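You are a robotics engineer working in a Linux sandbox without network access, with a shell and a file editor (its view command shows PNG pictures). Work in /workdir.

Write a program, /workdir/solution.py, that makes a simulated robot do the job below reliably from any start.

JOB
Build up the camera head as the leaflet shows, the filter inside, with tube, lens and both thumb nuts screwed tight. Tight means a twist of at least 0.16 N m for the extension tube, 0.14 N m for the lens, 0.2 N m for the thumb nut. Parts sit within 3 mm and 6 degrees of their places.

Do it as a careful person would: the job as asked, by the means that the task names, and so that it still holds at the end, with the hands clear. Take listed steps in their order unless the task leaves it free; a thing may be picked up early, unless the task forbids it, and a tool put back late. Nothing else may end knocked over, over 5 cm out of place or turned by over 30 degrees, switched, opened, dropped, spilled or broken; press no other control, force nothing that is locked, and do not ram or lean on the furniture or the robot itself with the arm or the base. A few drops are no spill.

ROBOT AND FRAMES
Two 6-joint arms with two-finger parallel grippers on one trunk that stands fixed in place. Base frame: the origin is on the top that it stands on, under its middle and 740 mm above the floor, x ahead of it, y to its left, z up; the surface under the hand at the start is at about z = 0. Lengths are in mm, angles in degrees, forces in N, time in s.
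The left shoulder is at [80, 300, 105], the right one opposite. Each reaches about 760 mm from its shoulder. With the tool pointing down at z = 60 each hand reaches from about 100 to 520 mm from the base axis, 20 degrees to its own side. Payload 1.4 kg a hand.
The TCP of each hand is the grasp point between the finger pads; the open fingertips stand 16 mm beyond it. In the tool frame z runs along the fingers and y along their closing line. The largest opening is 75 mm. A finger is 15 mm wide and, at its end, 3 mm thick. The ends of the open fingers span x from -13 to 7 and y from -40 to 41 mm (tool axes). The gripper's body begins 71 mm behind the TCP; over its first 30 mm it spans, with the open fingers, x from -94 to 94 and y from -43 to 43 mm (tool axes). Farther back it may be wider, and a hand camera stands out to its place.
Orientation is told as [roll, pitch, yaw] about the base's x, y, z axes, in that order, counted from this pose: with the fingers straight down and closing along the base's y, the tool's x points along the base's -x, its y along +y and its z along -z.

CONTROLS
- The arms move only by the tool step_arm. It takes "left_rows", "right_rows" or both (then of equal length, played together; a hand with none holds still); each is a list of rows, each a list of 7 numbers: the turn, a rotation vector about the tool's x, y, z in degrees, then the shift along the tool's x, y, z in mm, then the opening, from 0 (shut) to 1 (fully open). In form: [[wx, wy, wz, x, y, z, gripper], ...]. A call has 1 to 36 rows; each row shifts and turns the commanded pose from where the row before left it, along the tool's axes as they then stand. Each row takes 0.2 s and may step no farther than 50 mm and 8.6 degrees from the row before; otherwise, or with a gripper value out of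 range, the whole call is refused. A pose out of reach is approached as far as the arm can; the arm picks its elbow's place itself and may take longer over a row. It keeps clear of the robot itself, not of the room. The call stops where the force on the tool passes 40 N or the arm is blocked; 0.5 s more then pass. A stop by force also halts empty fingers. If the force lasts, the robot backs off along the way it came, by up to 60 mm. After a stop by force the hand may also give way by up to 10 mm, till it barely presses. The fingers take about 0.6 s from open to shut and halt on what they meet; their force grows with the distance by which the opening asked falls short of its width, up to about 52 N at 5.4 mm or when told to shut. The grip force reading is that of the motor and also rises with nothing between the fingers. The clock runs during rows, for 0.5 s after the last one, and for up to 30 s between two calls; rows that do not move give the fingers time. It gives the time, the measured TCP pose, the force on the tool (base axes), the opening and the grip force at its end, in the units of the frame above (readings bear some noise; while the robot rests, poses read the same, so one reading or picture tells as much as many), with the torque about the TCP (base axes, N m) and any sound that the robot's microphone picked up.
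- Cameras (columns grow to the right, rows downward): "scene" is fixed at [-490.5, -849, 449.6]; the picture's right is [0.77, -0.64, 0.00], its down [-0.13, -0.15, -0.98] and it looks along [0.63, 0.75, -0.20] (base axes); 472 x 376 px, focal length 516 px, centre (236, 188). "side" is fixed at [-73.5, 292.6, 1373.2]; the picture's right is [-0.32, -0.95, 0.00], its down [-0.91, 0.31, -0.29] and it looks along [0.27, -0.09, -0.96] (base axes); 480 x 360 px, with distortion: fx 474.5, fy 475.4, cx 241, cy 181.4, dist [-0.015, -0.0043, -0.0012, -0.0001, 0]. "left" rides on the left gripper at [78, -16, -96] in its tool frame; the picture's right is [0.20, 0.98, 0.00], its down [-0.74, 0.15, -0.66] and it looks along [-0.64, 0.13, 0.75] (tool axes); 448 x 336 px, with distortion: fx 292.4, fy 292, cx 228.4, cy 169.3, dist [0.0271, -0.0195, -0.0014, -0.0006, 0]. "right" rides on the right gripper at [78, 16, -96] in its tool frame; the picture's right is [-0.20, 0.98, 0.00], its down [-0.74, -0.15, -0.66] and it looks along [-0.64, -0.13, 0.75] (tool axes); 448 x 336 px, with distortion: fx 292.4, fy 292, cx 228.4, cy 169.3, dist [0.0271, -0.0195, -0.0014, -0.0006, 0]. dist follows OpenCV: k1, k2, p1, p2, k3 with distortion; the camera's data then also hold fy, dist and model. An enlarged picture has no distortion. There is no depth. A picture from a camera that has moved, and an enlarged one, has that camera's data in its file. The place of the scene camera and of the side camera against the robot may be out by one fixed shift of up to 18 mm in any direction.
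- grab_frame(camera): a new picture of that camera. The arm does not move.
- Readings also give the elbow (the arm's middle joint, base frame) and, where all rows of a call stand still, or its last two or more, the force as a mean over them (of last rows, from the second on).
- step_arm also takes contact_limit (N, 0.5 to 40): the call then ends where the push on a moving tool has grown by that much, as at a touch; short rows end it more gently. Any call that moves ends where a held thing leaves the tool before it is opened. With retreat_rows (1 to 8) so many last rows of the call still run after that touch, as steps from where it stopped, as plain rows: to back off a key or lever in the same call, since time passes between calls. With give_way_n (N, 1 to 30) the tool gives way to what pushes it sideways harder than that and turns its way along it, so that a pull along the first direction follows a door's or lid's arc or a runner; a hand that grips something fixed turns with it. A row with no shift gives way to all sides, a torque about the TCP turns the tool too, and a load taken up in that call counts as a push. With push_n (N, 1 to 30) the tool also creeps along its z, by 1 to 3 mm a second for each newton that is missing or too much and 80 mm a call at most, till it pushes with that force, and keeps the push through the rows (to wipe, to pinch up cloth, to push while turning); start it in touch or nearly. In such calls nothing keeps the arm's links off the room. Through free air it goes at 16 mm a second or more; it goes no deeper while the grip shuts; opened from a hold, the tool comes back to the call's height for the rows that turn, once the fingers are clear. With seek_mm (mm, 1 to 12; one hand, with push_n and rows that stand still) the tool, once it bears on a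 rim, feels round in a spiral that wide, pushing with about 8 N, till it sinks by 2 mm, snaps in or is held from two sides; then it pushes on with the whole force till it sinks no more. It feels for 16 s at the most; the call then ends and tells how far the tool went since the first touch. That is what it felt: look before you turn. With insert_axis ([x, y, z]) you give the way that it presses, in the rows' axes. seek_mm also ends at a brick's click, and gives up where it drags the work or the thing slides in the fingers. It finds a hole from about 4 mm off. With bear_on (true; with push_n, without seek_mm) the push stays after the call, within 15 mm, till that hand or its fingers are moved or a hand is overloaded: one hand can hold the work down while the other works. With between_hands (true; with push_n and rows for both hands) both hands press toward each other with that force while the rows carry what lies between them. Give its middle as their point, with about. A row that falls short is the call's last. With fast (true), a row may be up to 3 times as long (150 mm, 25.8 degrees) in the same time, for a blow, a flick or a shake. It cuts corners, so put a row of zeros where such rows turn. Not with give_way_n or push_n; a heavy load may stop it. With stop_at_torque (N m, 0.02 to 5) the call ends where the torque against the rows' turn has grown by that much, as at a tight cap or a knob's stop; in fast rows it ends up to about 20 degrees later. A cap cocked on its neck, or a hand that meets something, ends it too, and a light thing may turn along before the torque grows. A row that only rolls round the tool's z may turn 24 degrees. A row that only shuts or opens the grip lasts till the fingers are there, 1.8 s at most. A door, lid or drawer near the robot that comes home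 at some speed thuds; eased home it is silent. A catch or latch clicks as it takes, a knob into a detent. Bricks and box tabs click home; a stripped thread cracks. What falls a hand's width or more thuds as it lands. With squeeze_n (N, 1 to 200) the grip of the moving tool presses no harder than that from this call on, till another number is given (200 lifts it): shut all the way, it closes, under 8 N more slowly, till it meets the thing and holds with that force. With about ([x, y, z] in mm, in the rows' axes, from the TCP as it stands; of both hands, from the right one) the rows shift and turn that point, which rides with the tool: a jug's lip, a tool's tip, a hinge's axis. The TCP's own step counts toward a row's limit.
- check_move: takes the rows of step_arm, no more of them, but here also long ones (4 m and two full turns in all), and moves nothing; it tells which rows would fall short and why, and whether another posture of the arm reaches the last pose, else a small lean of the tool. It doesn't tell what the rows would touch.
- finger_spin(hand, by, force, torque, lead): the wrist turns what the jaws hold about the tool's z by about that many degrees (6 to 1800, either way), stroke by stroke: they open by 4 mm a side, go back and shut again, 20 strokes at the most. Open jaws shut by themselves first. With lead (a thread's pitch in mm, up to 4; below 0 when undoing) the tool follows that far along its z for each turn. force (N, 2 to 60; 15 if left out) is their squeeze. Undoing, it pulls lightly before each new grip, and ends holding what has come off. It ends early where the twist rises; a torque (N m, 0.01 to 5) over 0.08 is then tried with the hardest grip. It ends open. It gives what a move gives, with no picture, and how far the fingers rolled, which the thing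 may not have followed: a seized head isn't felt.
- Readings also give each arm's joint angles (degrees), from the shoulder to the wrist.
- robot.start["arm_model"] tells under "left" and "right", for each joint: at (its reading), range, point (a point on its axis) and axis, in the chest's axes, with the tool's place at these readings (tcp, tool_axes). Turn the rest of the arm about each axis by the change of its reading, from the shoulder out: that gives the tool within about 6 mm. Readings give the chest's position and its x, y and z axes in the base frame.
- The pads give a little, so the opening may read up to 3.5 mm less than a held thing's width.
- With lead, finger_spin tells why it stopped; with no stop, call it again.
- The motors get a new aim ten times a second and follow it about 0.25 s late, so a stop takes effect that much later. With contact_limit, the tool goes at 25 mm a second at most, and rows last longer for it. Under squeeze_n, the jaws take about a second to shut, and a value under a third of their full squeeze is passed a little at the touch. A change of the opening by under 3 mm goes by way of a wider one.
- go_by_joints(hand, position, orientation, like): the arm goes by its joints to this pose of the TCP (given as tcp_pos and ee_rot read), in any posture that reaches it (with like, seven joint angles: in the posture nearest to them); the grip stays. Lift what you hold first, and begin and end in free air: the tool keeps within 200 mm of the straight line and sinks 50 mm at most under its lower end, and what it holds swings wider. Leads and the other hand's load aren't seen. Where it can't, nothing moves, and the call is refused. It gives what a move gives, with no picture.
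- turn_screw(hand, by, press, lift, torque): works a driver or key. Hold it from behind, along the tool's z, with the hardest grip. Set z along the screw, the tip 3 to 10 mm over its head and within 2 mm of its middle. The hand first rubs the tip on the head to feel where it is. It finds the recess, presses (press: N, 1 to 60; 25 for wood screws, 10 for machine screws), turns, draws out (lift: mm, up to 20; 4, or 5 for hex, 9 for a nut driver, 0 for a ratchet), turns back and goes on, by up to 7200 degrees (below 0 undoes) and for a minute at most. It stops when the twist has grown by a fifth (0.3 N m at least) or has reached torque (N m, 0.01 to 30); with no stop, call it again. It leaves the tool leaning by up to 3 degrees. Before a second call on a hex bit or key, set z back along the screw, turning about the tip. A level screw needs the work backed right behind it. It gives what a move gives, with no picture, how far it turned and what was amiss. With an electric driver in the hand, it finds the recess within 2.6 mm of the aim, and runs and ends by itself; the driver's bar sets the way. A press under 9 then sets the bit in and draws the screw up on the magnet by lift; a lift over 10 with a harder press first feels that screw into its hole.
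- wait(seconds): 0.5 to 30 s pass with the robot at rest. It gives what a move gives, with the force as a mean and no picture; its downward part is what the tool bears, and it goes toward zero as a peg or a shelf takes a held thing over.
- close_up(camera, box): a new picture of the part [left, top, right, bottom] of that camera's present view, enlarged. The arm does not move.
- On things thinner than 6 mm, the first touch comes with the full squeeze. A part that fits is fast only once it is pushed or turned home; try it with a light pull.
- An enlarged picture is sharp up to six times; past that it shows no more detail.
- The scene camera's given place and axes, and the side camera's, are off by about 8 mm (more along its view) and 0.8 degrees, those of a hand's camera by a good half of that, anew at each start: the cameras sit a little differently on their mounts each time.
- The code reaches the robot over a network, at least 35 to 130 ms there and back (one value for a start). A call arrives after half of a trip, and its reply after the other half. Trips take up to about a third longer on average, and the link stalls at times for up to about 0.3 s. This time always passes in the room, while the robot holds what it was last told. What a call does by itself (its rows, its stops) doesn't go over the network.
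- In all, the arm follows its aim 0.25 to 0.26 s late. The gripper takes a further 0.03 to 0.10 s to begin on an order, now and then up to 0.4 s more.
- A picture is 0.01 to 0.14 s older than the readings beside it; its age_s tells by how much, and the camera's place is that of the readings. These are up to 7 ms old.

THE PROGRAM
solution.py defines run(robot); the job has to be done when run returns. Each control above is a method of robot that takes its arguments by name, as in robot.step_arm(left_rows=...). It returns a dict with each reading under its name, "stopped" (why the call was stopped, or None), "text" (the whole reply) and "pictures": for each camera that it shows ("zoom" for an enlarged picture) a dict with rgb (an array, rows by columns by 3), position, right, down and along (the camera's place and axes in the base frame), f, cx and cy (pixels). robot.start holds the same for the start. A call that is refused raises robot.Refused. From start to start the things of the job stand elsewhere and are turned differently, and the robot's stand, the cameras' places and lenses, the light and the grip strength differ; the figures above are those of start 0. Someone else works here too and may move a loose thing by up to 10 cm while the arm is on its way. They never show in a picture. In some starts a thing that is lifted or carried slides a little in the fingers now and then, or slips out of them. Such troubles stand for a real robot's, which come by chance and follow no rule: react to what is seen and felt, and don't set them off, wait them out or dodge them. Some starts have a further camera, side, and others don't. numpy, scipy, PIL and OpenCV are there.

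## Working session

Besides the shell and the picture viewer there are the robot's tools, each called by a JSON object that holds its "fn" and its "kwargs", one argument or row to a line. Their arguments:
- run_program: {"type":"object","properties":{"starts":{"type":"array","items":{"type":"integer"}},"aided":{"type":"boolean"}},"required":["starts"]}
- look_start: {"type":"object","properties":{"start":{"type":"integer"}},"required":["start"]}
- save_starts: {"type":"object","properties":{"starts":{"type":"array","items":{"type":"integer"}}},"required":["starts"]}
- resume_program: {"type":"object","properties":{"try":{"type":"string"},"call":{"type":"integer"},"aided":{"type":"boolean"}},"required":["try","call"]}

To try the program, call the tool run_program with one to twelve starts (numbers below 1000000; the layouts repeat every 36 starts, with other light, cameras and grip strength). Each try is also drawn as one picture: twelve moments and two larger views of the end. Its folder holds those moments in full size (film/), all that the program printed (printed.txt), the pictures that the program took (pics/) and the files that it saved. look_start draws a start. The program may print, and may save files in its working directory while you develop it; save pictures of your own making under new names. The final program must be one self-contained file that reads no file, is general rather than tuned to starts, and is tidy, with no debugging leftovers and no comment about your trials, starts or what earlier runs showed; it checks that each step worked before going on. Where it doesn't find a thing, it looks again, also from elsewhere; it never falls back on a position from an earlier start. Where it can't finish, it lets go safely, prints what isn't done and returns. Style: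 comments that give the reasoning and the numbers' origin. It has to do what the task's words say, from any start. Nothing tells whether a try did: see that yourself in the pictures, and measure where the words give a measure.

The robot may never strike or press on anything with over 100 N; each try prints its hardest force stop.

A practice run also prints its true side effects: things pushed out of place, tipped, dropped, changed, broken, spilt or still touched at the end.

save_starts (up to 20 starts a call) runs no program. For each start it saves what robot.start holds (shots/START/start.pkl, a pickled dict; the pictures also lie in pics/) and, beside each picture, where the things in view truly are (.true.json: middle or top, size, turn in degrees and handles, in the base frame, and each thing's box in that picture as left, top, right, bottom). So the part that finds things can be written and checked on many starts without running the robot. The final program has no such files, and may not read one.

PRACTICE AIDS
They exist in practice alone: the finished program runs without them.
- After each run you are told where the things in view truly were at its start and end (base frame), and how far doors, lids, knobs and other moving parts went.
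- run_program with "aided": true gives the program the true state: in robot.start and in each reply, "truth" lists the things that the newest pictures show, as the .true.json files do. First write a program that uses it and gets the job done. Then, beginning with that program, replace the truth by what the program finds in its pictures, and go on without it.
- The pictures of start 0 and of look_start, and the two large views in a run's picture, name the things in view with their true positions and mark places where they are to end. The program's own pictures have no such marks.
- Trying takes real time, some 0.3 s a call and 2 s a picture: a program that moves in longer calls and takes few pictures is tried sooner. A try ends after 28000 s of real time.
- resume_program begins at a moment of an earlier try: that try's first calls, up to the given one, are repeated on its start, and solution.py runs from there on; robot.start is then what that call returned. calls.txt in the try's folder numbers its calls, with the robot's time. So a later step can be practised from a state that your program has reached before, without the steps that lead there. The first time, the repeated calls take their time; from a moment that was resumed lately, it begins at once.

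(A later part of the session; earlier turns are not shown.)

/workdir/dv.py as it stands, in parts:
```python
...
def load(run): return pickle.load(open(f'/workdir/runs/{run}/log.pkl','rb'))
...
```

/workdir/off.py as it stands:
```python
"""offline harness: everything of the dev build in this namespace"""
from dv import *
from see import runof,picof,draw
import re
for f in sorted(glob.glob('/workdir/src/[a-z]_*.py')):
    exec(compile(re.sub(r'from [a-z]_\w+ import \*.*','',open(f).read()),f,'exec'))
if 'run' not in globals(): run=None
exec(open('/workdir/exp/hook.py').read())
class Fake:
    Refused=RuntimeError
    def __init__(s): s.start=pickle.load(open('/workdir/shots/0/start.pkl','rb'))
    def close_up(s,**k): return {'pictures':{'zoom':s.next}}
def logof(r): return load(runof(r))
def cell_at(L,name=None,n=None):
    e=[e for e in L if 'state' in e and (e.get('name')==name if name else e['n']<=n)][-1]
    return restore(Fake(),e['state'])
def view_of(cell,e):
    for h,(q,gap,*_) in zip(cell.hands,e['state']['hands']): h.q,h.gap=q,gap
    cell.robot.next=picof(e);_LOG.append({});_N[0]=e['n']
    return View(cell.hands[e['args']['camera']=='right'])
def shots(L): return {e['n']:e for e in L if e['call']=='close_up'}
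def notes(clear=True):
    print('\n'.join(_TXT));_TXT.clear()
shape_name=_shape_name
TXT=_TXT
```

```bash
cd /workdir; cat src/f_see.py
```

```text
from e_hand import *  #DEV
from dataclasses import dataclass


# ----------------------------------------------------------------------------
# Looking with the hand cameras.
# ----------------------------------------------------------------------------
@dataclass(frozen=True, eq=False)
class Kind:
    name: str
    shape: Shape
    hues: tuple          # range of its colour's hue in degrees; None for black
    width: float         # between the jaws
    grip_height: float   # of the pads on it


# The pads sit so high that the fingertips clear whatever the part is put into or onto.
RED_FILTER = Kind("filter", FILTER, (-30, 9), 24.5, 9.1)
EXTENSION_TUBE = Kind("extension tube", TUBE, (30, 66), 44, 12)
CAMERA_LENS = Kind("lens", LENS, None, 32.5, 24)
ORANGE_SPACER = Kind("spacer", SPACER, (7, 30), 15, 42)
RING_LIGHT = Kind("ring light", LIGHT, None, 57.5, 9)
THUMB_NUT = Kind("thumb nut", NUT, None, 25, 11)

# A hand camera's whole picture, from the robot's description. This only aims an enlarged one, which brings its own data.
FULL_SIZE, FULL_FOCAL, FULL_CENTRE = np.array([448, 336]), 292.0, np.array([228.0, 169.0])
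MAP_STEP = 4.0   # the map is a grid on the bench, fine enough for the 15 mm of a spacer
MAP = np.stack(np.meshgrid(np.arange(-160, 840, MAP_STEP), np.arange(-760, 780, MAP_STEP)), axis=-1)
IN_REACH = (np.min([np.linalg.norm(MAP - foot[:2], axis=-1) for foot in FOOT.values()], axis=0) < 660) & (MAP[..., 0] > -80)
# Changes to the perch, for looking at the bench from elsewhere.
OTHER_PERCHES = np.array([(0, 0, 0, 0, 0, 0), (12, 22, -18, 2, 0, -40), (-12, 8, -12, -8, 0, -150)])


def room_on_map(things, height):
    """How far each point of the map is from these things, at that height."""
    return np.min([thing.distance(np.insert(MAP, 2, height, axis=-1)) for thing in things], axis=0)


class View(Picture):
    """A picture of a hand's camera, enlarged to some points with a border (mm) round them."""

    def __init__(self, hand, points=None, border=0.0):
        self.hand, self.q, self.belief = hand, hand.q, hand.belief
        self.gripper, self.arms = gripper_shape(hand.gap), hand.bodies()[:2] + hand.other.bodies()
        middle = half = FULL_SIZE / 2
        if points is not None:
            seen = apply(inv(self.camera), points)
            pixels = np.clip(seen[:, :2] / np.maximum(seen[:, 2:], 20) * FULL_FOCAL + FULL_CENTRE, 0, FULL_SIZE)
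            extent = np.ptp(pixels, axis=0) + 2 * border * FULL_FOCAL / max(seen[:, 2].mean(), 20)
            half = half * np.clip((extent / FULL_SIZE).max(), 1 / 6, 1)
            middle = np.clip((pixels.min(0) + pixels.max(0)) / 2, half, FULL_SIZE - half)
        box = np.r_[middle - half, middle + half].round().astype(int).tolist()
        super().__init__(hand.cell.call("close_up", camera=hand.name, box=box)["pictures"]["zoom"])

    @property
    def camera(self):
        return self.belief.camera(self.hand.name, self.q)

    def screens(self, ignore):
        """All that can stand in the way of a view, but for the things to ignore."""
        own = Thing(self.gripper, self.belief.tool(self.hand.name, self.q))
        return [own] + self.arms + [thing for thing in self.hand.cell.things if thing not in ignore]

    def hider(self, thing):
        camera = self.camera
        screens = [(other.shape, inv(other.pose) @ camera) for other in self.screens([thing])]
        return lambda points: np.any([shape.hides(apply(T, points), T[:3, 3], 0.6) for shape, T in screens], axis=0)

    def silhouette(self, things, grow=0):
        mask, to_camera = np.zeros(self.rgb.shape[:2], np.uint8), inv(self.camera)
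        for thing in things:
            for piece in thing.shape.pieces:
                points = apply(to_camera @ thing.pose, piece)
                if points[:, 2].min() < 20:   # partly behind the camera: keep what is in front
                    points = np.linspace(points[:, None], points, 12).reshape(-1, 3)
                    points = points[points[:, 2] > 20]
                if len(points):
                    cv2.fillConvexPoly(mask, cv2.convexHull(self.project(points).round().astype(np.int32)), 1)
        return cv2.dilate(mask, np.ones((2 * grow + 1,) * 2, np.uint8)) > 0

    def blind(self, ignore=()):
        """Where the known things, but for those to ignore, cover the picture."""
        return self.silhouette(self.screens(ignore), 3)

    def measure(self, thing, doubt, poses=None, tries=3, level=False, slide=0):
        """Fits a thing that lies within doubt (mm) of its pose, or of one of those given.

        With level, it keeps its height and tilt. Across the view it may be farther off by slide (mm).
        """
        to_camera, guesses, prior = inv(self.camera), [], None
        for pose in to_camera @ np.array([thing.pose] if poses is None else poses):
            middle = apply(pose, thing.shape.middle)
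            distance = np.linalg.norm(middle)
            step = 5 * distance / (thing.shape.reach * self.f)   # share of the distance that makes 5 pixels of size
            n = 0 if level else min(int(doubt / distance / step + 0.5), 3)
            guesses += [shifted(pose, middle * step * k) for k in range(-n, n + 1)]
        if level:
            axes = np.kron(np.eye(2), to_camera[:3, :3])
            prior = to_camera @ thing.pose, axes @ np.diag(np.array([0.1, 0.1, 100, 100, 100, 0.5]) ** -2) @ axes.T
        reach = min((doubt + slide) * self.f / distance, 170)
        return search(thing.shape, self, guesses, reach, self.hider(thing), prior, tries)

    @cached_property
    def blueness(self):
        return (self.smooth[..., 2] - self.smooth[..., 0]) / (self.smooth.sum(axis=2) + 30)

    @cached_property
    def bench(self):
        """Where the blue bench top shows."""
        blue = self.blueness > max(0.5 * np.percentile(self.blueness, 90), 0.05)
        return cv2.morphologyEx(blue.astype(np.uint8), cv2.MORPH_OPEN, np.ones((7, 7), np.uint8)) > 0   # not blue print

    def coloured(self, kind):
        """Where the picture has the colour of that kind of part."""
        hue, saturation, value = np.moveaxis(cv2.cvtColor(self.smooth / 255, cv2.COLOR_RGB2HSV), -1, 0)
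        if kind.hues is None:
            return value < 0.55 * np.percentile(value[self.bench] if self.bench.any() else value, 70)
        return (wrap(hue) > kind.hues[0]) & (wrap(hue) < kind.hues[1]) & (saturation > 0.36) & (value > 0.08)

    def on_map(self, mask, height, blind):
        """A mask laid on the level plane at that height: 1 in it, -1 outside, 0 where blind or out of view."""
        points = apply(inv(self.camera), np.insert(MAP, 2, height, axis=-1).reshape(-1, 3))
        pixels = self.project(points).clip(-99, 999).reshape(MAP.shape).astype(np.float32)
        return cv2.remap(np.where(blind, 0, 2 * mask - 1).astype(np.float32), pixels, None, cv2.INTER_LINEAR)


def peaks(score, count, apart):
    """The highest places of a map, at least apart (mm) from each other, as (score, row, column)."""
    score, found = score.astype(np.float32), []
    for _ in range(count):
        _, best, _, at = cv2.minMaxLoc(score)
        found.append((best, *at[::-1]))
        cv2.circle(score, at, int(apart / MAP_STEP), -9, -1)
    return found


def likely_poses(covered, shape, height, yaws, count, area=IN_REACH):
    """Level poses at which the shape's cut at that height covers the bench and leaves it bare all round."""
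    n = int((shape.reach + 14) / MAP_STEP)
    grid = np.insert(np.stack(np.meshgrid(*[np.arange(-n, n + 1) * MAP_STEP] * 2), axis=-1), 2, height, axis=-1)
    scores = []
    for yaw in yaws:
        distance = shape.distance(grid @ about(2, yaw))
        inside, border = distance < 0, (distance > 2) & (distance < 14)
        scores.append(cv2.filter2D(covered, -1, inside / inside.sum() - border / border.sum(), borderType=cv2.BORDER_CONSTANT))
    scores = np.array(scores)
    return [(score, frame(about(2, yaws[scores[:, row, column].argmax()]), (*MAP[row, column], 0)))
            for score, row, column in peaks(np.where(area, scores.max(axis=0), -9), count, 30)]


def hidden_share(things, points, eyes):
    """For one eye or each of many, the share of the points that lie behind any of the things."""
    pairs = np.array(np.broadcast_arrays(points, eyes[..., None, :]))
    hidden = [thing.shape.hides(*apply(inv(thing.pose), pairs.reshape(2, -1, 3))) for thing in things]
    return np.any(hidden, axis=0).reshape(pairs.shape[1:-1]).mean(axis=-1)


def find_view(hand, points, cost, distances, ignore=(), room=25):
    """The posture of least cost from which the hand's camera sees the points, or None.

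    cost(q, way) is given the postures and the directions from the points to the camera.
    """
    mount, target = hand.belief.pose((hand.name, "mount")), np.mean(points, axis=0)
    sight = mount[:3, :3] @ unit([0, -0.25, 1])   # above the fingers in the picture
    pitch, nod, roll, distance = np.array(list(product(range(-10, 111, 12), range(-45, 46, 15), range(-105, 106, 15), distances))).T
    R = about(2, heading(target - FOOT[hand.name])) @ about(1, -pitch) @ about(0, nod) @ about(2, roll) @ TOOL_DOWN
    q = hand.postures(frame(R, target - R @ mount[:3, 3] - distance[:, None] * (R @ sight)))
    usable = (hand.margin(q) > 6) & (q[:, 1] > -50) & (q[:, 2] > 35) & (q[:, 2] < 150)
    if not usable.any():
        return None
    q, way, distance = q[usable], -(R @ sight)[usable], distance[usable]
    screens = [thing for thing in hand.cell.things + hand.other.bodies() if thing not in ignore]
    hidden = hidden_share(screens, points, target + distance[:, None] * way)
    order = np.argsort(cost(q, way) + 8 * hidden + 0.002 * distance + 0.003 * abs(q - hand.q).sum(axis=1))
    q = q[order[hidden[order] < 0.7]]
    for first in range(0, len(q), 30):
        free = hand.clearance(q[first:first + 30], WIDEST) > room
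        if free.any():
            return q[first + free.argmax()]
    return None


def elevation(way):
    return np.degrees(np.arcsin(way[..., 2]))


def sight_fingers(hand):
    """Learns how the camera sits on the hand from the open fingers."""
    def predict():
        return inv(hand.belief.pose((hand.name, "mount")))

    for offset in OTHER_PERCHES:
        hand.travel(PERCH + offset)
        view = View(hand)
        expected, slopes = hand.belief.slopes(predict)
        prior = expected, inv(4 * slopes @ hand.belief.covariance @ slopes.T)
        fit = search(view.gripper, view, [shifted(expected, z * UP) for z in range(-12, 13, 4)], 45, prior=prior)
        if fit.score > 0.55 and hand.belief.learn(predict, fit):
            return
    raise Missing(f"the {hand.name} fingers do not show in their camera")


def is_base(fit):
    """The base matches some four fifths of its edges; print and clutter match up to about half."""
    return fit.score > 0.66 and fit.count > 60


def spot_base(view):
    """The best fit of the camera base anywhere in a view, however it is turned."""
    to_camera = inv(view.camera)
    places = np.insert(MAP[::25, ::25][IN_REACH[::25, ::25]], 2, 0, axis=-1)   # 100 mm apart
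    places = places[view.contains(view.project(apply(to_camera, places + PLATE_TOP * UP)), 20)]
    found = matches(BASE, view, [to_camera @ frame(about(2, yaw), place) for place in places for yaw in range(0, 180, 5)], 70)
    return view.measure(Thing(BASE, frame()), 30, [view.camera @ pose for pose in found[:10]] or None, tries=8)


def sight_base(hand, doubt=4.0):
    """Learns where the hand is from the camera base, as far as it is in view."""
    base = hand.cell.base
    view = View(hand, apply(base.pose, BASE.corners), doubt + 2)
    poses = [base.pose @ frame(about(2, 3 * k)) for k in range(-int(doubt / 15), int(doubt / 15) + 1)]
    fit = view.measure(base, doubt, poses)
    learnt = is_base(fit) and hand.belief.learn(lambda: inv(view.camera) @ hand.belief.pose("base"), fit)
    hand.cell.refresh()
    return learnt


class Survey:
    """Finds the things on the bench."""

    def __init__(self, cell):
        self.cell, self.views = cell, []
        self.close_looks = []   # the places that were looked at closely, each with the way to the camera

    def sweep(self, offset):
        """New pictures of the whole bench, from a posture near the perch. Shut fingers hide least."""
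        self.views = []
        self.cell.park()
        for hand in self.cell.hands:
            hand.opening = 2
            for swing in (-35, 0, 35, 70):
                hand.travel(np.r_[swing, PERCH[1:]] + offset)
                self.views.append(View(hand))
            hand.opening = WIDEST
            hand.park()

    def things_of(self, *shapes):
        return [thing for thing in self.cell.things if thing.shape in shapes]

    def find_base(self):
        cell = self.cell
        for offset in OTHER_PERCHES:
            self.sweep(offset)
            fit, view = max(((spot_base(view), view) for view in self.views), key=lambda item: item[0].merit)
            if is_base(fit):
                seen = view.camera @ fit.pose
                upright = frame(about(2, heading(seen[:3, 0])), apply(seen, BASE.middle) * (1, 1, 0))
                cell.belief.restart("base", upright, [0.01, 0.01, 10, 40, 40, 0.01])
                cell.base = Thing(BASE, cell.belief.pose("base"))
                cell.things.append(cell.base)
                return
        raise Missing("the camera base is nowhere to be seen")

    def calibrate(self, hand, count=7):
        """Looks at the base with the wrist in postures that differ as much as they can."""
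        done, points = [hand.q], apply(self.cell.base.pose, [(x, 0, 70) for x in (-60, -30, 0, 30, 60)])

        def cost(q, way):
            unlike = np.linalg.norm((q[:, None] - done) * (1.2, 1.5, 1.2, 1, 1, 0.4), axis=-1).min(axis=1)
            return -0.03 * unlike + 0.05 * np.maximum(40 - elevation(way), 0)

        good = 0
        while good < count and len(done) <= 2 * count:
            q = find_view(hand, points, cost, (220, 300, 400, 500), [self.cell.base], room=30)
            if q is None:
                break
            hand.travel(q)
            done.append(q)
            good += sight_base(hand, 45 / (1 + good))
        hand.park()
        if good < 3:
            raise Trouble(f"the {hand.name} camera gets too few clear views of the base")

    def find_outlined(self, shape, height, yaws, kind=None, area=IN_REACH):
        """Finds a large thing by the patch of bench that it covers, and checks it by its edges."""
        known = self.things_of(BOARD, REST) if kind else []
        maps = np.array([view.on_map(~view.bench, height, view.silhouette(view.screens(known), 2)) for view in self.views])
        covered = maps.sum(axis=0) / (abs(maps).sum(axis=0) + 0.3)
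        best, best_merit = None, 0 if kind else 4   # a part gets a closer look afterwards
        for _, pose in likely_poses(covered, shape, height, yaws, 4, area):
            thing, fits = Thing(shape, pose, kind), []
            counts = [len(outline(shape, inv(v.camera) @ pose, v, v.hider(thing))[0]) for v in self.views]
            for view in [self.views[i] for i in np.argsort(counts)[::-1][:3] if counts[i] > 20]:
                fits.append(view.measure(thing, 14, level=kind is None, slide=height))
                if fits[-1].score > 0.6 and fits[-1] is max(fits, key=lambda fit: fit.merit):
                    thing.pose = view.camera @ fits[-1].pose
            merit = sum(fit.merit - 0.05 * fit.count for fit in fits)
            if merit > best_merit:
                best, best_merit = thing, merit
        return best

    def map_bench(self):
        """Finds what else stands on the bench. The tall leaflet, which faces the robot from behind the base, matters most."""
        by_the_base = np.linalg.norm(MAP - self.cell.base.middle[:2], axis=-1) < 380
        for number, offset in enumerate(OTHER_PERCHES):
            if number:
                self.sweep(offset)
            leaflet = self.find_outlined(LEAFLET, 4, range(-160, -20, 3), area=by_the_base)
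            if leaflet:
                self.cell.things.append(leaflet)
                break
        for shape in (BOARD, REST):
            thing = self.find_outlined(shape, 5, range(0, 180, 5))
            if thing:
                self.cell.things.append(thing)
        self.cell.unmapped.clear()

    def likely_places(self, kind):
        """Where the pictures show a patch like that kind of part: on the bench, then on the base's plate."""
        if kind is RING_LIGHT:
            rough = self.find_outlined(LIGHT, 9, range(0, 180, 5), RING_LIGHT)
            return [np.r_[rough.middle[:2], LIGHT.middle[2]]] if rough else []
        bare = np.array([view.on_map(view.bench, 0, False) for view in self.views]).max(axis=0) > 0.5
        bench = cv2.morphologyEx(bare.astype(np.uint8), cv2.MORPH_CLOSE, np.ones((61, 61), np.uint8)) * IN_REACH
        plate = (room_on_map([self.cell.base], PLATE_TOP - 2) < 0) & (room_on_map([self.cell.base], PLATE_TOP + 9) > 7)
        size, places = max(kind.width / 3, 6) / MAP_STEP, []
        for area, floor, under, count in ((bench, 0, BOARD, 4), (plate, PLATE_TOP, BASE, 1)):
            height, ignore = floor + kind.shape.middle[2], self.things_of(under)
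            maps = np.array([view.on_map(view.coloured(kind), height, view.blind(ignore)) for view in self.views])
            share = maps.clip(0, 1).sum(axis=0) / (abs(maps).sum(axis=0) + 0.5)
            score = area * (cv2.GaussianBlur(share, (0, 0), size) - 1.3 * cv2.GaussianBlur(share, (0, 0), 10))
            places += [np.r_[MAP[row, column], height] for value, row, column in peaks(score, count, 32) if value > 0.05]
        return places

    def places_on_head(self, kind):
        """On top of what is built so far, where a part that slips from the fingers may come to rest."""
        built = [thing for thing in self.things_of(TUBE, LENS, LIGHT) if thing.on_base is not None]
        top = max([MOUNT_TOP] + [apply(thing.on_base, thing.shape.corners)[:, 2].max() for thing in built])
        along = (0, -45, 45) if any(thing.kind is RING_LIGHT for thing in built) else (0,)   # the light's arms
        return [apply(self.cell.base.pose, (x, 0, top + kind.shape.middle[2])) for x in along]

    def hidden_places(self):
        """Patches of bench that would hold a small part and that no picture shows, those near the base first."""
        maps = [view.on_map(view.bench, 8, view.blind(self.things_of(BOARD, REST))) for view in self.views]
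        hidden = (abs(np.array(maps)).max(axis=0) < 0.5) & (room_on_map(self.cell.things, 20) > 12) & IN_REACH
        share = cv2.GaussianBlur(hidden.astype(np.float32), (0, 0), 8 / MAP_STEP)
        score = np.where(share > 0.4, share - np.linalg.norm(MAP - self.cell.base.middle[:2], axis=-1) / 300, -9)
        return [np.r_[MAP[row, column], 8] for value, row, column in peaks(score, 6, 70) if value > -9]

    def approach(self, place, part=None):
        """Brings a hand's camera to where it sees a place closely, from another side than before, and gives that hand."""
        def cost(_, way):
            before = sum(way @ other > 0.85 for seen, other in self.close_looks if np.linalg.norm(seen - place) < 30)
            return abs(elevation(way) - 52) / 15 + before

        points = place + np.array(list(product((-12, 12), (-12, 12), (-3, 8))))
        for hand in sorted(self.cell.hands, key=lambda hand: np.linalg.norm(place - FOOT[hand.name])):
            hand.other.park()
            q = find_view(hand, points, cost, (220, 280, 350), [part, *self.things_of(BOARD, REST)])
            if q is not None:
                hand.opening = WIDEST
                hand.travel(q)
                if self.cell.base.distance(place) < 40:   # here a part's place against the base counts most
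                    sight_base(hand)
                self.close_looks.append((place, unit(hand.belief.camera(hand.name, q)[:3, 3] - place)))
                return hand
        return None

    def look_about(self):
        """Takes ever more pictures, and yields whenever there are new ones; with the number of the sweep."""
        for number, offset in enumerate(OTHER_PERCHES):
            if number or not self.views:
                self.sweep(offset)
            yield number
            for place in self.hidden_places():
                hand = self.approach(place)
                note('BEHIND', place, hand and hand.name)  #DEV
                if hand:
                    self.views.append(View(hand))
                    yield number

    def find(self, kind):
        """One more loose part of that kind. Each place that the pictures suggest is looked at closely, once a sweep."""
        checked = [[] for _ in OTHER_PERCHES]
        for number in self.look_about():
            for place in self.likely_places(kind) + (self.places_on_head(kind) if number else []):
                if all(np.linalg.norm(place - other) > 20 for other in checked[number]):
                    checked[number].append(place)
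                    hand = self.approach(place)
                    note('CHECK', kind.name, place, hand and hand.name)  #DEV
                    part = hand and recognise(hand, kind, place)
                    if part:
                        self.cell.things.append(part)
                        return part
        return None

    def confirm(self, part):
        """Whether a part is still about where it was last seen."""
        hand = self.approach(part.middle, part)
        return hand is not None and sight_part(hand, part, 12)


def resting(kind, R, place, floor=0.0):
    """The pose of a part that is turned by R, has its middle over a place and touches that floor."""
    return frame(R, np.r_[(place - R @ kind.shape.middle)[:2], floor - (kind.shape.corners @ R[2]).min()])


def resting_poses(kind, place, propped):
    """The ways a part can lie at a place, in groups: upright, leaning, upside down, on its side; if propped, in between."""
    if kind is RING_LIGHT:
        tips = [[about(axis, tilt), about(axis, -tilt)] for axis in (0, 1) for tilt in (22, 40)] if propped else [
            [about(1, tilt) for tilt in tilts] for tilts in ([0], [-10, 10], [180])]
        groups = [[about(2, a) @ tip for a in range(0, 180, 5) for tip in group] for group in tips]
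    else:
        tilts = [(tilt, 15) for tilt in (35, 53, 71, 112, 135, 158)] if propped else [(0, 360), (16, 45), (180, 360), (90, 12)]
        groups = [[about(2, a) @ about(0, tilt) for a in range(0, 360, step)] for tilt, step in tilts]
    return [[resting(kind, R, place, place[2] - kind.shape.middle[2] + 2) for R in group] for group in groups]


def convincing(view, kind, fit):
    """Whether a fit has that kind's edges and colour."""
    thing = Thing(kind.shape, view.camera @ fit.pose, kind)
    patch = view.silhouette([thing]) & ~view.silhouette(view.screens(view.hand.cell.things))
    colour = ~view.bench if kind is RING_LIGHT else view.coloured(kind)
    return fit.score > 0.5 and fit.count > 30 and patch.any() and colour[patch].mean() > 0.35


def unmistakable(view, kind, fit):
    """Among many attitudes, one that is half hidden or seen end on can match the edges of other things."""
    in_full_view = fit.count > 0.85 * len(outline(kind.shape, fit.pose, view)[0])
    return fit.score > 0.66 and in_full_view and 15 < angle_between(fit.pose[:3, 2], fit.pose[:3, 3]) < 165


def recognise(hand, kind, place, spread=30):
    """The part of that kind that the hand's camera shows near a place, however it lies."""
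    cell, view = hand.cell, View(hand, [place], spread + kind.shape.reach)
    parts = [thing for thing in cell.things if thing.kind]
    supports = parts + [thing for thing in cell.things if thing.shape in (BASE, BOARD, REST)]

    def best_of(kind, propped=False):
        found = [(0, None)]
        for poses in resting_poses(kind, place, propped):
            fit = view.measure(Thing(kind.shape, frame(p=place)), 3, poses, slide=spread + 15)
            thing = Thing(kind.shape, view.camera @ fit.pose, kind)
            corners = apply(thing.pose, kind.shape.corners)
            afloat = abs(min([corners[:, 2].min()] + [other.distance(corners).min() for other in supports]))
            taken = any(other.distance(thing.middle) < (3 if other.kind else 0) for other in [cell.base] + parts)
            clear = unmistakable(view, kind, fit) if propped else fit.score > 0.6
            if afloat < 9 and clear and not taken and convincing(view, kind, fit):
                # The wrong way up, a part can explain nearly as many edges, but it then floats or sinks in.
                found.append((fit.merit * (1 - afloat / 30), thing))
        return max(found, key=lambda item: item[0])

    merit, thing = best_of(kind)
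    if merit < 10:
        merit, thing = best_of(kind, propped=True)
    # The lens's glass is as large and nearly as dark as a nut, so the two have to compete.
    if merit < 10 or kind is THUMB_NUT and best_of(CAMERA_LENS)[0] > merit or not sight_part(hand, thing, 6):
        return None
    # A spacer's ends are alike. The one that points up, or else to the arm, is the easier to have on top.
    if kind is ORANGE_SPACER and thing.pose[:3, 2] @ (2 * UP + unit(FOOT[hand.name] - thing.middle)) < 0:
        thing.pose = thing.pose @ turned_about(frame(), about(0, 180), kind.shape.middle)
    return thing


def sight_part(hand, thing, doubt):
    """Measures a loose part anew; False if it is not within doubt (mm) of where it was."""
    view = View(hand, apply(thing.pose, thing.shape.corners), doubt + 2)
    fit = view.measure(thing, doubt)
    if not convincing(view, thing.kind, fit):
        return False
    thing.pose = view.camera @ fit.pose
    return True
```

View /workdir/runs/040_start880249/film.png

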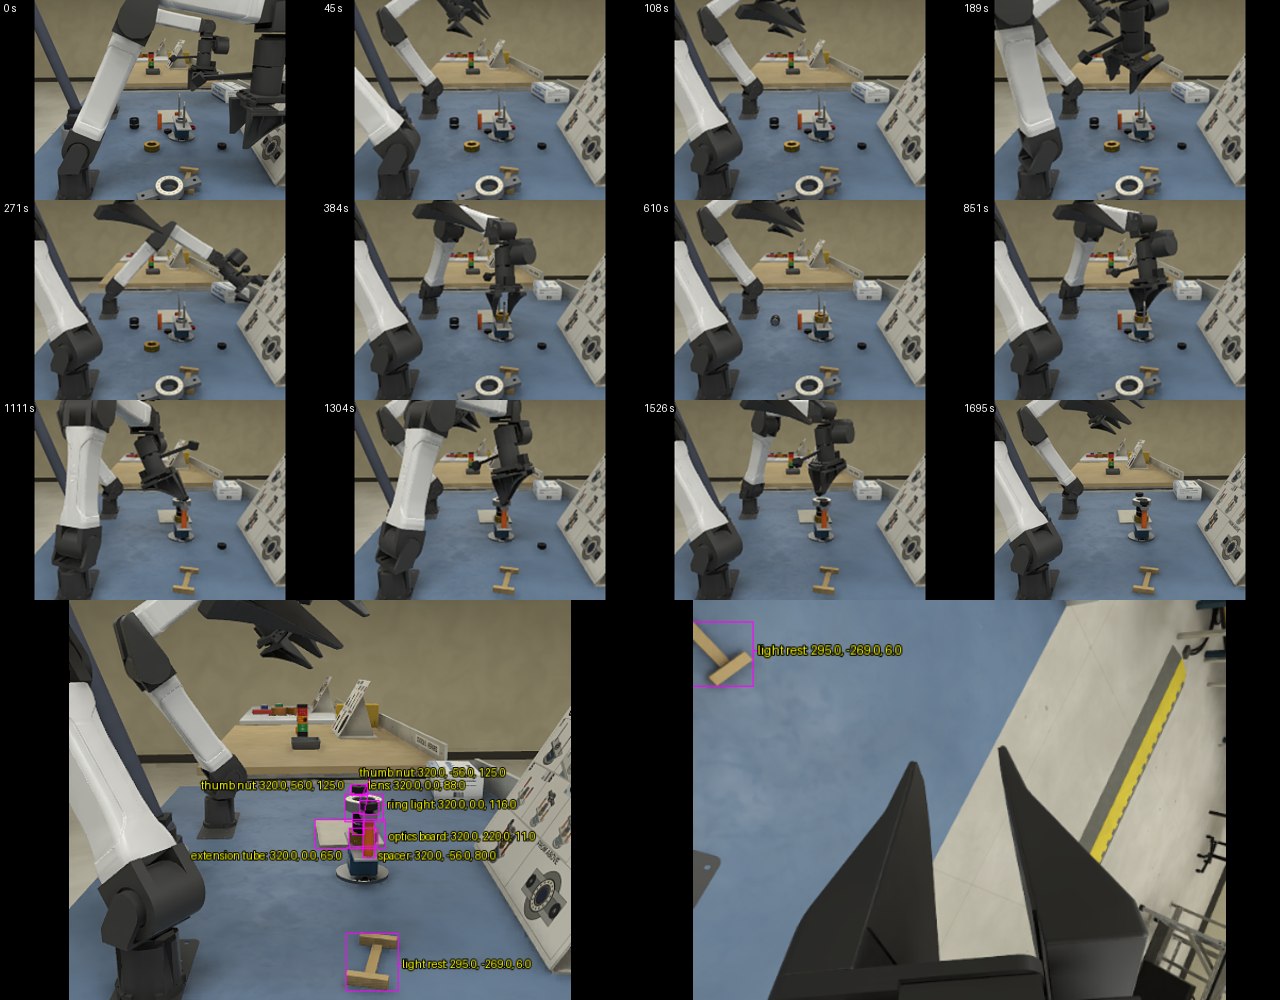

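```bash
cd /workdir; ls runs/040_start880249/film; awk 'NR<=3' runs/040_start880249/calls.txt | cut -c1-400; cat calls.py
```

```text
00_0s.png
01_45s.png
02_108s.png
03_189s.png
04_271s.png
05_384s.png
06_610s.png
07_851s.png
08_1111s.png
09_1304s.png
10_1526s.png
11_1695s.png
1 2.0 s step_arm
2 2.7 s go_by_joints
3 7.9 s step_arm
from off import *
L=logof(sys.argv[1]);lo,hi=map(int,sys.argv[2].split(':'))
for e in L:
    if lo<=e['n']<=hi and e['call'] in('step_arm','go_by_joints','wait'):
        h=e['args'].get('hand') or ('left' if 'left_rows' in e['args'] else 'right');r=e['reply']
        print(e['n'],e['call'][:4],h[0],len(e['args'].get(h+'_rows',[])),r['clock'],r[h+'_tcp_pos'],'F',r.get(h+'_mean force',r[h+'_force']),'T',r[h+'_torque'],'gap',r[h+'_finger_gap'],r[h+'_grip_force'],(r['stopped'] or '')[:110])
```

```bash
cd /workdir; cat src/i_job.py; cat src/c_shapes.py
```

```text
from h_work import *  #DEV


# ----------------------------------------------------------------------------
# The job.
# ----------------------------------------------------------------------------
def seat_at(kind, x, entry, inside, rest, z, twist=0.0):
    return Seat(kind, frame(p=(x, 0, z)), entry - z, inside - z, rest - z, twist)


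# The leaflet's steps in their order. The heights are those of a part's underside over the bench,
# as Seat explains them; the twists are the ones that the job asks for.
STEPS = [seat_at(RED_FILTER, 0, MOUNT_TOP, 60.4, 58.3, 54.6),
         seat_at(EXTENSION_TUBE, 0, MOUNT_TOP, 59.8, 58.0, 56.3, 0.16),
         seat_at(CAMERA_LENS, 0, 73.3, 71.8, 70.8, 68.8, 0.14),
         *(seat_at(ORANGE_SPACER, x, STUD_TOP, 55.0, 51.5, 51.5) for x in (-STUD_X, STUD_X)),
         seat_at(RING_LIGHT, 0, STUD_TOP, 110.0, 107.6, 107.6),
         *(seat_at(THUMB_NUT, x, STUD_TOP, 126.5, 123.8, 117.6, 0.2) for x in (-STUD_X, STUD_X))]


class Job:
    def __init__(self, robot):
        self.cell = Cell(robot)
        self.survey = Survey(self.cell)

    def persist(self, step, *arguments):
        """Does a step of looking, and begins it anew if a move in it goes wrong."""
        for tries_left in (2, 1, 0):
            try:
                return step(*arguments)
            except Trouble as trouble:
                note('TROUBLE', trouble)  #DEV
                if not tries_left or isinstance(trouble, Missing):
                    raise
                self.recover()

    def get_ready(self):
        cell, survey = self.cell, self.survey
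        for hand in cell.hands:
            hand.glide([hand.q + (0, -3, -16, 6, 0, 0)], CARRYING)   # straight up: a stud may stand between the fingers
            hand.synchronise()
            hand.glide([np.r_[hand.q[0], -20, 80, 84, 90, 0], PERCH], BRISK)
            self.persist(sight_fingers, hand)
        self.persist(survey.find_base)
        for hand in cell.hands:
            self.persist(survey.calibrate, hand)
        self.persist(survey.map_bench)
        checkpoint('mapped')  #DEV
        # All parts are found first, so that the hands can keep clear of them. The large and gaudy go before the black.
        for kind in (RING_LIGHT, EXTENSION_TUBE, ORANGE_SPACER, ORANGE_SPACER, RED_FILTER, CAMERA_LENS, THUMB_NUT, THUMB_NUT):
            if not self.persist(survey.find, kind):
                print(f"A {kind.name} is not to be seen yet; it will be looked for again in its turn.")
        for t in cell.things[3:]: note('THING', _shape_name(t.shape), t.middle, heading(t.pose[:3, 0]), angle_between(t.pose[:3, 2], UP))  #DEV
        checkpoint('found')  #DEV

    def choose(self, seat):
        """The loose part that is nearest to a seat."""
        place = (self.cell.base.pose @ seat.pose)[:3, 3]
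        loose = [thing for thing in self.cell.things if thing.kind is seat.kind and thing.on_base is None]
        part = min(loose, key=lambda thing: np.linalg.norm(thing.middle - place), default=None) or self.survey.find(seat.kind)
        if part is None:
            raise Missing(f"the {seat.kind.name} is nowhere to be seen")
        return part

    def bring(self, part, seat):
        """Moves a part till it is seen in its seat, by way of the bench if it has to be gripped anew."""
        for _ in range(6):
            if is_seated(part, seat, self.cell):
                return
            self.cell.park()
            plan = plan_next(self.cell, part, seat)
            note('PLAN', seat.kind.name, plan.hand.name, plan.seat is seat, 'lean', 180 - angle_between(plan.grip[:3, 2], UP), plan.hand.postures(part.pose @ plan.grip).round(), plan.hand.postures(plan.end).round())  #DEV
            hand = plan.hand
            hand.shunned.append(part.pose @ plan.grip)   # should this go wrong, the next try differs
            take(part, plan)
            hand.shunned[-1] = plan.end
            Putting(part, plan).run()
            if not (sight_part(hand, part, 8) and is_seated(part, plan.seat, self.cell)):
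                raise Lost(f"the {part.kind.name} does not show where it was put")
            note('PUT', offset(part, plan.seat, self.cell), angle_between(part.pose[:3, 2], UP))  #DEV
            withdraw(hand, max(HOVER, plan.seat.entry - 15))
            hand.shunned.pop()
        raise Trouble(f"the {part.kind.name} does not get to its place")

    def make_room(self, part):
        """Takes the loose part that is nearest to this one away to a spare place."""
        cell = self.cell
        near = [thing for thing in cell.things if thing.kind and thing.on_base is None and 0 < thing.distance(part.middle) < 130]
        for other in sorted(near, key=lambda thing: thing.distance(part.middle + 40 * UP))[:1]:
            for place in spare_places(cell, other, cell.hands)[:1]:
                self.bring(other, stop_at(cell, other.kind, place))

    def recover(self):
        """Puts back what is held and takes both hands away."""
        for hand in self.cell.hands:
            if hand.load and hand.gap > hand.load.kind.width / 3:
                put_back(hand)
            hand.load = None
            if not hand.parked:
                hand.set_jaws(hand.gap + LOOSE if hand.opening < hand.gap - 1 else hand.gap)
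                withdraw(hand)
        self.cell.park()

    def look_again(self, part, seat):
        """Whether a part that was last seen over the base has sunk into its seat, or else is still where it was."""
        last_seen = part.pose
        if np.hypot(*offset(part, seat, self.cell)[:2]) < 40 and lowest(part) > PLATE_TOP / 2:
            part.pose = shifted(self.cell.base.pose @ seat.pose, seat.rest * UP)
            if self.survey.confirm(part) or self.survey.confirm(part):   # from two sides
                return True
        part.pose = last_seen
        return self.survey.confirm(part)

    def build_in(self, seat):
        """One step of the leaflet. There are many tries, as a part can slip out of the fingers several times running."""
        part = last_trouble = None
        for tries_left in range(14, -1, -1):
            try:
                if last_trouble:
                    self.recover()
                    if part and not self.look_again(part, seat):
                        self.cell.things.remove(part)
                        part, self.survey.views = None, []
                    elif isinstance(last_trouble, HemmedIn):
                        self.make_room(part)
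                part = part or self.choose(seat)
                self.bring(part, seat)
                checkpoint(f'set {STEPS.index(seat)}')  #DEV
                for hand in self.cell.hands:
                    hand.shunned.clear()
                if seat.twist:
                    self.cell.park()
                    Screwing(self.cell, part, seat).run()
                part.on_base = seat.pose
                self.cell.refresh()
                checkpoint(f'done {STEPS.index(seat)}')  #DEV
                return
            except Trouble as trouble:
                note('TROUBLE', trouble)  #DEV
                if not tries_left or isinstance(trouble, Missing):
                    raise
                print(f"{trouble}; trying again")
                last_trouble = trouble

    def finish(self):
        """Lets go and takes the hands clear."""
        for _ in range(3):
            try:
                return self.recover()
            except Trouble as trouble:
                print(f"The hands are not yet clear: {trouble}.")


def run(robot):
    job, left = Job(robot), list(STEPS)
    try:
        job.get_ready()
        while left:
            job.build_in(left[0])
            left.pop(0)
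    except Exception as trouble:   # whatever went wrong, the hands still have to let go and get clear
        import traceback; note(traceback.format_exc())  #DEV
        print(f"Stopped: {trouble}. Not built in: {', '.join(seat.kind.name for seat in left)}.")
    job.finish()
from b_edges import *  #DEV
from functools import lru_cache


# ----------------------------------------------------------------------------
# Shapes. All sizes were measured in enlarged pictures of the hand cameras.
# ----------------------------------------------------------------------------
def rectangle(x0, y0, x1, y1, *heights):
    corners = [(x0, y0), (x1, y0), (x1, y1), (x0, y1)]
    return [[(*corners[i - 1], z), (*corners[i], z)] for z in heights for i in range(4)]


def centred(*rows):
    return [(0, 0, *row) for row in rows]


def at_studs(*rows):
    return [(side * STUD_X, 0, *row) for side in (-1, 1) for row in rows]


STUD_X, STUD_TOP, PLATE_TOP, MOUNT_TOP = 56.0, 131.2, 51.0, 61.7
BASE = Shape(rounds=at_studs((0, 2.95, PLATE_TOP, 130.2))
             + centred((12.7, 17.7, PLATE_TOP, 60.8), (13.7, 17.7, 60.8, MOUNT_TOP), (0, 41.9, 0, 5)),
             blocks=[(-67.8, -21.75, 46.8, 67.8, 21.75, PLATE_TOP), (-22, -17, 5, 22, 17, 46.8)],
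             circles=at_studs((1.9, STUD_TOP), (2.95, 118.6))
             + centred((17.7, MOUNT_TOP), (12.7, 60.8), (17.7, PLATE_TOP), (41.9, 5)),
             sides=at_studs((2.95, 53, 128.9)), lines=rectangle(-67.8, -21.75, 67.8, 21.75, PLATE_TOP, 46.8))
FILTER = Shape(rounds=centred((10.2, 12.2, 4.5, 9), (0, 12.2, 0.4, 4.5)),
               circles=centred((12.25, 8.95), (10.15, 9.05), (12.27, 0.55)), sides=centred((12.25, 1, 8.4)))
TUBE = Shape(rounds=centred((13.7, 22.1, 16, 17), (12.7, 22.1, 6, 16), (18, 22.1, 0, 6)),
             circles=centred((22.15, 17), (12.7, 16), (12.75, 5.8), (22.28, 0), (18.2, 0)), sides=centred((22.45, 0.5, 16.5)))
LENS = Shape(rounds=centred((0, 12.4, 0, 4.7), (0, 15.8, 4.7, 31.5), (12.4, 15.8, 31.5, 35.4), (15.5, 16.1, 35.4, 37.4)),
             circles=centred((16.1, 37.4), (12.4, 35.4), (12.4, 31.5), (16.25, 19.9), (16.25, 18.25), (15.8, 4.7), (12.4, 0)),
             sides=centred((16.65, 8.8, 16.7), (16.65, 21.5, 30.1), (16.45, 32.2, 36.9)))
SPACER = Shape(rounds=centred((3.4, 7.45, 0.5, 55.3), (4.4, 7.45, 0, 55.8)),
               circles=centred((7.46, 55.8), (7.46, 0), (3.4, 55.3), (3.4, 0.5)), sides=centred((7.46, 0.5, 55.3)))
NUT = Shape(rounds=centred((3.55, 12.55, 4.7, 14.65), (3.55, 6.9, 0, 4.7)),
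            circles=centred((12.55, 14.65), (3.55, 14.65), (12.65, 4.7), (6.9, 0), (3.55, 0)),
            sides=centred((12.85, 5.2, 14.2), (6.9, 0.5, 4.7)))
LIGHT = Shape(rounds=centred((17, 28.8, 0, 15.6)),
              blocks=[(26, -10.9, 0, 67, 10.9, 9.8), (-67, -10.9, 0, -26, 10.9, 9.8)],
              circles=centred((27.45, 16.6), (18.4, 16.6), (28.85, 0)) + at_studs((3.45, 9.8)), sides=centred((28.85, 1, 14)),
              lines=[line for s in (-1, 1) for z in (0, 9.8) for line in rectangle(27 * s, -10.9, 67 * s, 10.9, z)[1:]])
# The board's two pegs are given for either way round, as its outline does not tell which.
BOARD = Shape(rounds=[(s * x, -30 * s, 0, 3.5, 6, 22) for x in (0, 50) for s in (-1, 1)],
              blocks=[(-85, -60, 0, 85, 60, 6)], lines=rectangle(-85, -60, 85, 60, 6))
REST = Shape(blocks=[(-48, -22, 0, -36, 22, 12), (36, -22, 0, 48, 22, 12), (-36, -6, 0, 36, 6, 6)],
             lines=rectangle(-48, -22, -36, 22, 0, 12) + rectangle(36, -22, 48, 22, 0, 12) + rectangle(-38, -6, 38, 6, 4))
LEAFLET = Shape(hulls=[[(x, y, z) for x in (-210, 210) for y, z in ((-97, 0), (97, 0), (50, 265), (42, 265))]],
                lines=[[(-210, -97, 0), (210, -97, 0)]] + [[(x, -97, 0), (x, 42, 265)] for x in (-210, 210)])
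# The robot's pole and the feet of its arms, with the berth that the robot itself keeps from them.
POLE = Shape(rounds=centred((0, 60, 0, 70)),
             hulls=[[(x + back, y, z) for x in (-45, 45) for y in (-45, 45) for back, z in ((-10, 0), (-220, 700))]])
ARM_FOOT = Shape(rounds=centred((0, 80, 0, 160)), blocks=[(-45, -105, 0, 45, 105, 42)])
ARM_LINK = Shape(rounds=centred((0, 50, -40, 300)))

# Cuts through a finger: z, front x, back x, thickness, and how far the inner
# face stands back from the jaw's gap at the front and at the back.
FINGER_CUTS = np.array([(15.8, 6.1, -5.7, 2.9, -0.1, -0.1), (-9.9, 6.4, -28.0, 7.1, 0.45, 0.6),
                        (-26.1, 7.75, -42.4, 12.1, 1.2, 1.7), (-50.0, 8.0, -84.0, 22.0, 2.4, 2.4),
                        (-71.0, 9.0, -96.0, 28.0, 2.4, 2.4)])
FINGER_END = 16.0
WIDEST = 75.0


@lru_cache(maxsize=None)
def gripper_shape(gap):
    """The gripper as cameras see it, in the tool's frame."""
    hulls, lines = [], []
    for side in (-1, 1):
        cuts = [[(x, side * (gap / 2 + y), z) for x, y in ((front, a), (front, thick), (back, b), (back, 0.6 * thick))]
                for z, front, back, thick, a, b in FINGER_CUTS]
        hulls += [a + b for a, b in zip(cuts, cuts[1:])]
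        lines += [(cuts[k][i], cuts[k + 1][i]) for k in range(3) for i in range(3) if (k, i) != (2, 2)]
        lines += [(cuts[0][0], cuts[0][1]), (cuts[0][0], cuts[0][2])]
    return Shape(hulls=hulls, lines=lines, rounds=[(-44, 0, 0, 38, -245, -90)],
                 blocks=[(-94, -43, -92, 14, 43, -62)])


@lru_cache(maxsize=None)
def gripper_balls(hand, gap):
    """The gripper as balls (x, y, z, radius) in the tool's frame, for keeping clear of things."""
    balls = []
    for z in np.r_[FINGER_END, 12:-72:-5]:
        front, back, thick = (np.interp(-z, -FINGER_CUTS[:, 0], FINGER_CUTS[:, i]) for i in (1, 2, 3))
        r = thick / 2
        cut = [(x, r, r) for x in np.linspace(front - r, back + r, int((front - back) / max(4, r)) + 1)]
        cut += [(x, y, 1) for x in (front - 1, back + 1) for y in (1, thick - 1) if thick > 5]   # its corners
        balls += [(x, side * (gap / 2 + y), min(z, FINGER_END - r), r) for x, y, r in cut for side in (-1, 1)]
    balls += [(x, y, -72, 10) for x in (-59, -44, -29) for y in range(-33, 34, 11)]     # the racks
    balls += [(x, y, -81, 10) for x in range(-84, 7, 15) for y in range(-33, 34, 11)]   # the rail
    balls += [(-44, 0, z, 40) for z in (-115, -145, -175, -205)]                        # the motors
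    camera = np.array([82, 17 * MIRROR[hand], -100])
    balls += [(*camera, 22)] + [(*(camera + s * ((-15, 0, -125) - camera)), 9) for s in np.linspace(0.2, 0.9, 7)]
    return np.array(balls)
```

```bash
cd /workdir; awk '$2>=190 && $2<=330' runs/040_start880249/calls.txt | cut -c1-200 | tr '\n' ';'; echo; ls runs/040_start880249/pics | sed -n 1,70p | tr '\n' ' '
```

```text
80 193.1 s step_arm;81 193.2 s close_up;82 195.5 s step_arm;83 195.6 s close_up;84 202.3 s step_arm;85 202.4 s close_up;86 205.3 s step_arm;87 205.4 s close_up;88 213.3 s step_arm;89 214.9 s step_arm;90 215.6 s go_by_joints;91 223.9 s step_arm;92 223.9 s close_up;93 224.8 s close_up;94 228.0 s step_arm;95 228.0 s close_up;96 228.6 s close_up;97 234.3 s step_arm;98 235.1 s go_by_joints;99 239.3 s step_arm;100 239.3 s close_up;101 239.7 s close_up;102 241.7 s step_arm;103 241.7 s close_up;104 241.9 s close_up;105 242.5 s close_up;106 244.7 s step_arm;107 244.7 s close_up;108 245.1 s close_up;109 248.4 s step_arm;110 248.5 s close_up;111 249.3 s close_up;112 255.5 s step_arm;113 256.3 s go_by_joints;114 260.3 s step_arm;115 260.4 s close_up;116 261.7 s close_up;117 265.9 s step_arm;118 266.6 s go_by_joints;119 271.3 s step_arm;120 271.4 s close_up;121 275.4 s step_arm;122 275.4 s close_up;123 279.5 s step_arm;124 279.5 s close_up;125 288.6 s step_arm;126 288.6 s close_up;127 288.9 s close_up;128 290.2 s close_up;129 297.8 s step_arm;130 298.5 s go_by_joints;131 305.0 s step_arm;132 305.0 s close_up;133 307.1 s step_arm;134 307.1 s close_up;135 308.8 s step_arm;136 308.9 s close_up;137 310.0 s step_arm;138 310.9 s step_arm;139 312.7 s step_arm;140 314.9 s step_arm;141 324.1 s step_arm;142 329.1 s step_arm;143 329.2 s close_up;144 329.4 s close_up;
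000_left.json 000_left.png 000_right.json 000_right.png 000_scene.json 000_scene.png 000_side.json 000_side.png 006_zoom.json 006_zoom.png 012_zoom.json 012_zoom.png 019_zoom.json 019_zoom.png 022_zoom.json 022_zoom.png 024_zoom.json 024_zoom.png 026_zoom.json 026_zoom.png 031_zoom.json 031_zoom.png 034_zoom.json 034_zoom.png 036_zoom.json 036_zoom.png 038_zoom.json 038_zoom.png 044_zoom.json 044_zoom.png 046_zoom.json 046_zoom.png 049_zoom.json 049_zoom.png 051_zoom.json 051_zoom.png 056_zoom.json 056_zoom.png 059_zoom.json 059_zoom.png 061_zoom.json 061_zoom.png 063_zoom.json 063_zoom.png 070_zoom.json 070_zoom.png 072_zoom.json 072_zoom.png 075_zoom.json 075_zoom.png 077_zoom.json 077_zoom.png 079_zoom.json 079_zoom.png 082_zoom.json 082_zoom.png 084_zoom.json 084_zoom.png 092_zoom.json 092_zoom.png 094_zoom.json 094_zoom.png 097_zoom.json 097_zoom.png 099_zoom.json 099_zoom.png 101_zoom.json 101_zoom.png 104_zoom.json 104_zoom.png 
```

View /workdir/runs/040_start880249/film/04_271s.png

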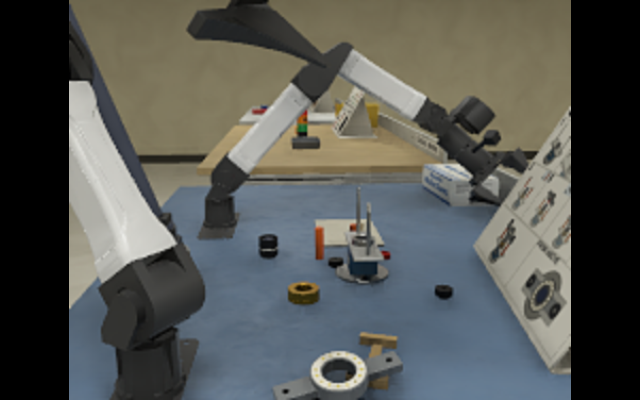

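```bash
cd /workdir; ls shots | tr '\n' ' '; cat > t57.py <<'E'
import json,glob,collections
D=collections.defaultdict(dict)
for f in sorted(glob.glob('shots/*/pics/*.true.json')):
    s=int(f.split('/')[1]); j=json.load(open(f))
    items=j if isinstance(j,list) else j.get('things',j)
    for t in items:
        D[t['name']].setdefault(s,t)
for n,d in D.items():
    print(n,len(d))
    if n not in ('camera base','spacer','thumb nut','lens','filter','extension tube','ring light'):
        for s,t in list(d.items())[:3]: print('   ',s,{k:v for k,v in t.items() if k not in('name','box')})
E
python3 t57.py
```

```text
0 1 10 11 12 13 14 15 16 17 18 19 2 20 21 22 23 24 25 26 27 28 29 3 30 31 32 33 34 35 4 5 6 7 8 9 red filter 36
    0 {'centre': [424.0, 453.0, 5.0], 'size': [24.0, 24.0, 9.0], 'yaw': 92.0, 'tilt': 0, 'foot_top_z': [0.0, 9.0]}
    1 {'centre': [508.0, -21.0, 5.0], 'size': [24.0, 24.0, 9.0], 'yaw': 168.0, 'tilt': 0, 'foot_top_z': [0.0, 9.0]}
    10 {'centre': [326.0, -122.0, 5.0], 'size': [24.0, 24.0, 9.0], 'yaw': 29.0, 'tilt': 0, 'foot_top_z': [0.0, 9.0]}
ring light 36
spacer 36
extension tube 36
lens 36
thumb nut 36
optics board 36
    0 {'centre': [370.0, 320.0, 11.0], 'size': [170.0, 120.0, 22.0], 'yaw': -90.0, 'tilt': 0, 'foot_top_z': [0.0, 22.0]}
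    1 {'centre': [330.0, 112.0, 11.0], 'size': [170.0, 120.0, 22.0], 'yaw': -78.0, 'tilt': 0, 'foot_top_z': [0.0, 22.0]}
    10 {'centre': [336.0, 180.0, 11.0], 'size': [170.0, 120.0, 22.0], 'yaw': -101.0, 'tilt': 0, 'foot_top_z': [0.0, 22.0]}
light rest 36
    0 {'centre': [361.0, -108.0, 6.0], 'size': [96.0, 44.0, 12.0], 'yaw': -120.0, 'tilt': 0, 'foot_top_z': [0.0, 12.0]}
    1 {'centre': [331.0, -289.0, 6.0], 'size': [96.0, 44.0, 12.0], 'yaw': -57.0, 'tilt': 0, 'foot_top_z': [0.0, 12.0]}
    10 {'centre': [389.0, -238.0, 6.0], 'size': [96.0, 44.0, 12.0], 'yaw': -104.0, 'tilt': 0, 'foot_top_z': [0.0, 12.0]}
leaflet 35
    0 {'centre': [646.0, 62.0, 133.0], 'size': [420.0, 193.0, 265.0], 'yaw': -97.0, 'tilt': 0, 'foot_top_z': [0.0, 265.0]}
    1 {'centre': [671.0, -200.0, 133.0], 'size': [420.0, 193.0, 265.0], 'yaw': -87.0, 'tilt': 0, 'foot_top_z': [0.0, 265.0]}
    10 {'centre': [635.0, -148.0, 133.0], 'size': [420.0, 193.0, 265.0], 'yaw': -95.0, 'tilt': 0, 'foot_top_z': [0.0, 265.0]}
box of nitrile gloves 27
    1 {'centre': [690.0, 380.0, 33.0], 'size': [215.0, 122.0, 66.0], 'yaw': -86.0, 'tilt': 0, 'foot_top_z': [0.0, 66.0]}
    10 {'centre': [690.0, 480.0, 33.0], 'size': [215.0, 122.0, 66.0], 'yaw': -86.0, 'tilt': 0, 'foot_top_z': [0.0, 66.0]}
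    12 {'centre': [690.0, 580.0, 33.0], 'size': [215.0, 122.0, 66.0], 'yaw': -86.0, 'tilt': 0, 'foot_top_z': [0.0, 66.0]}
```

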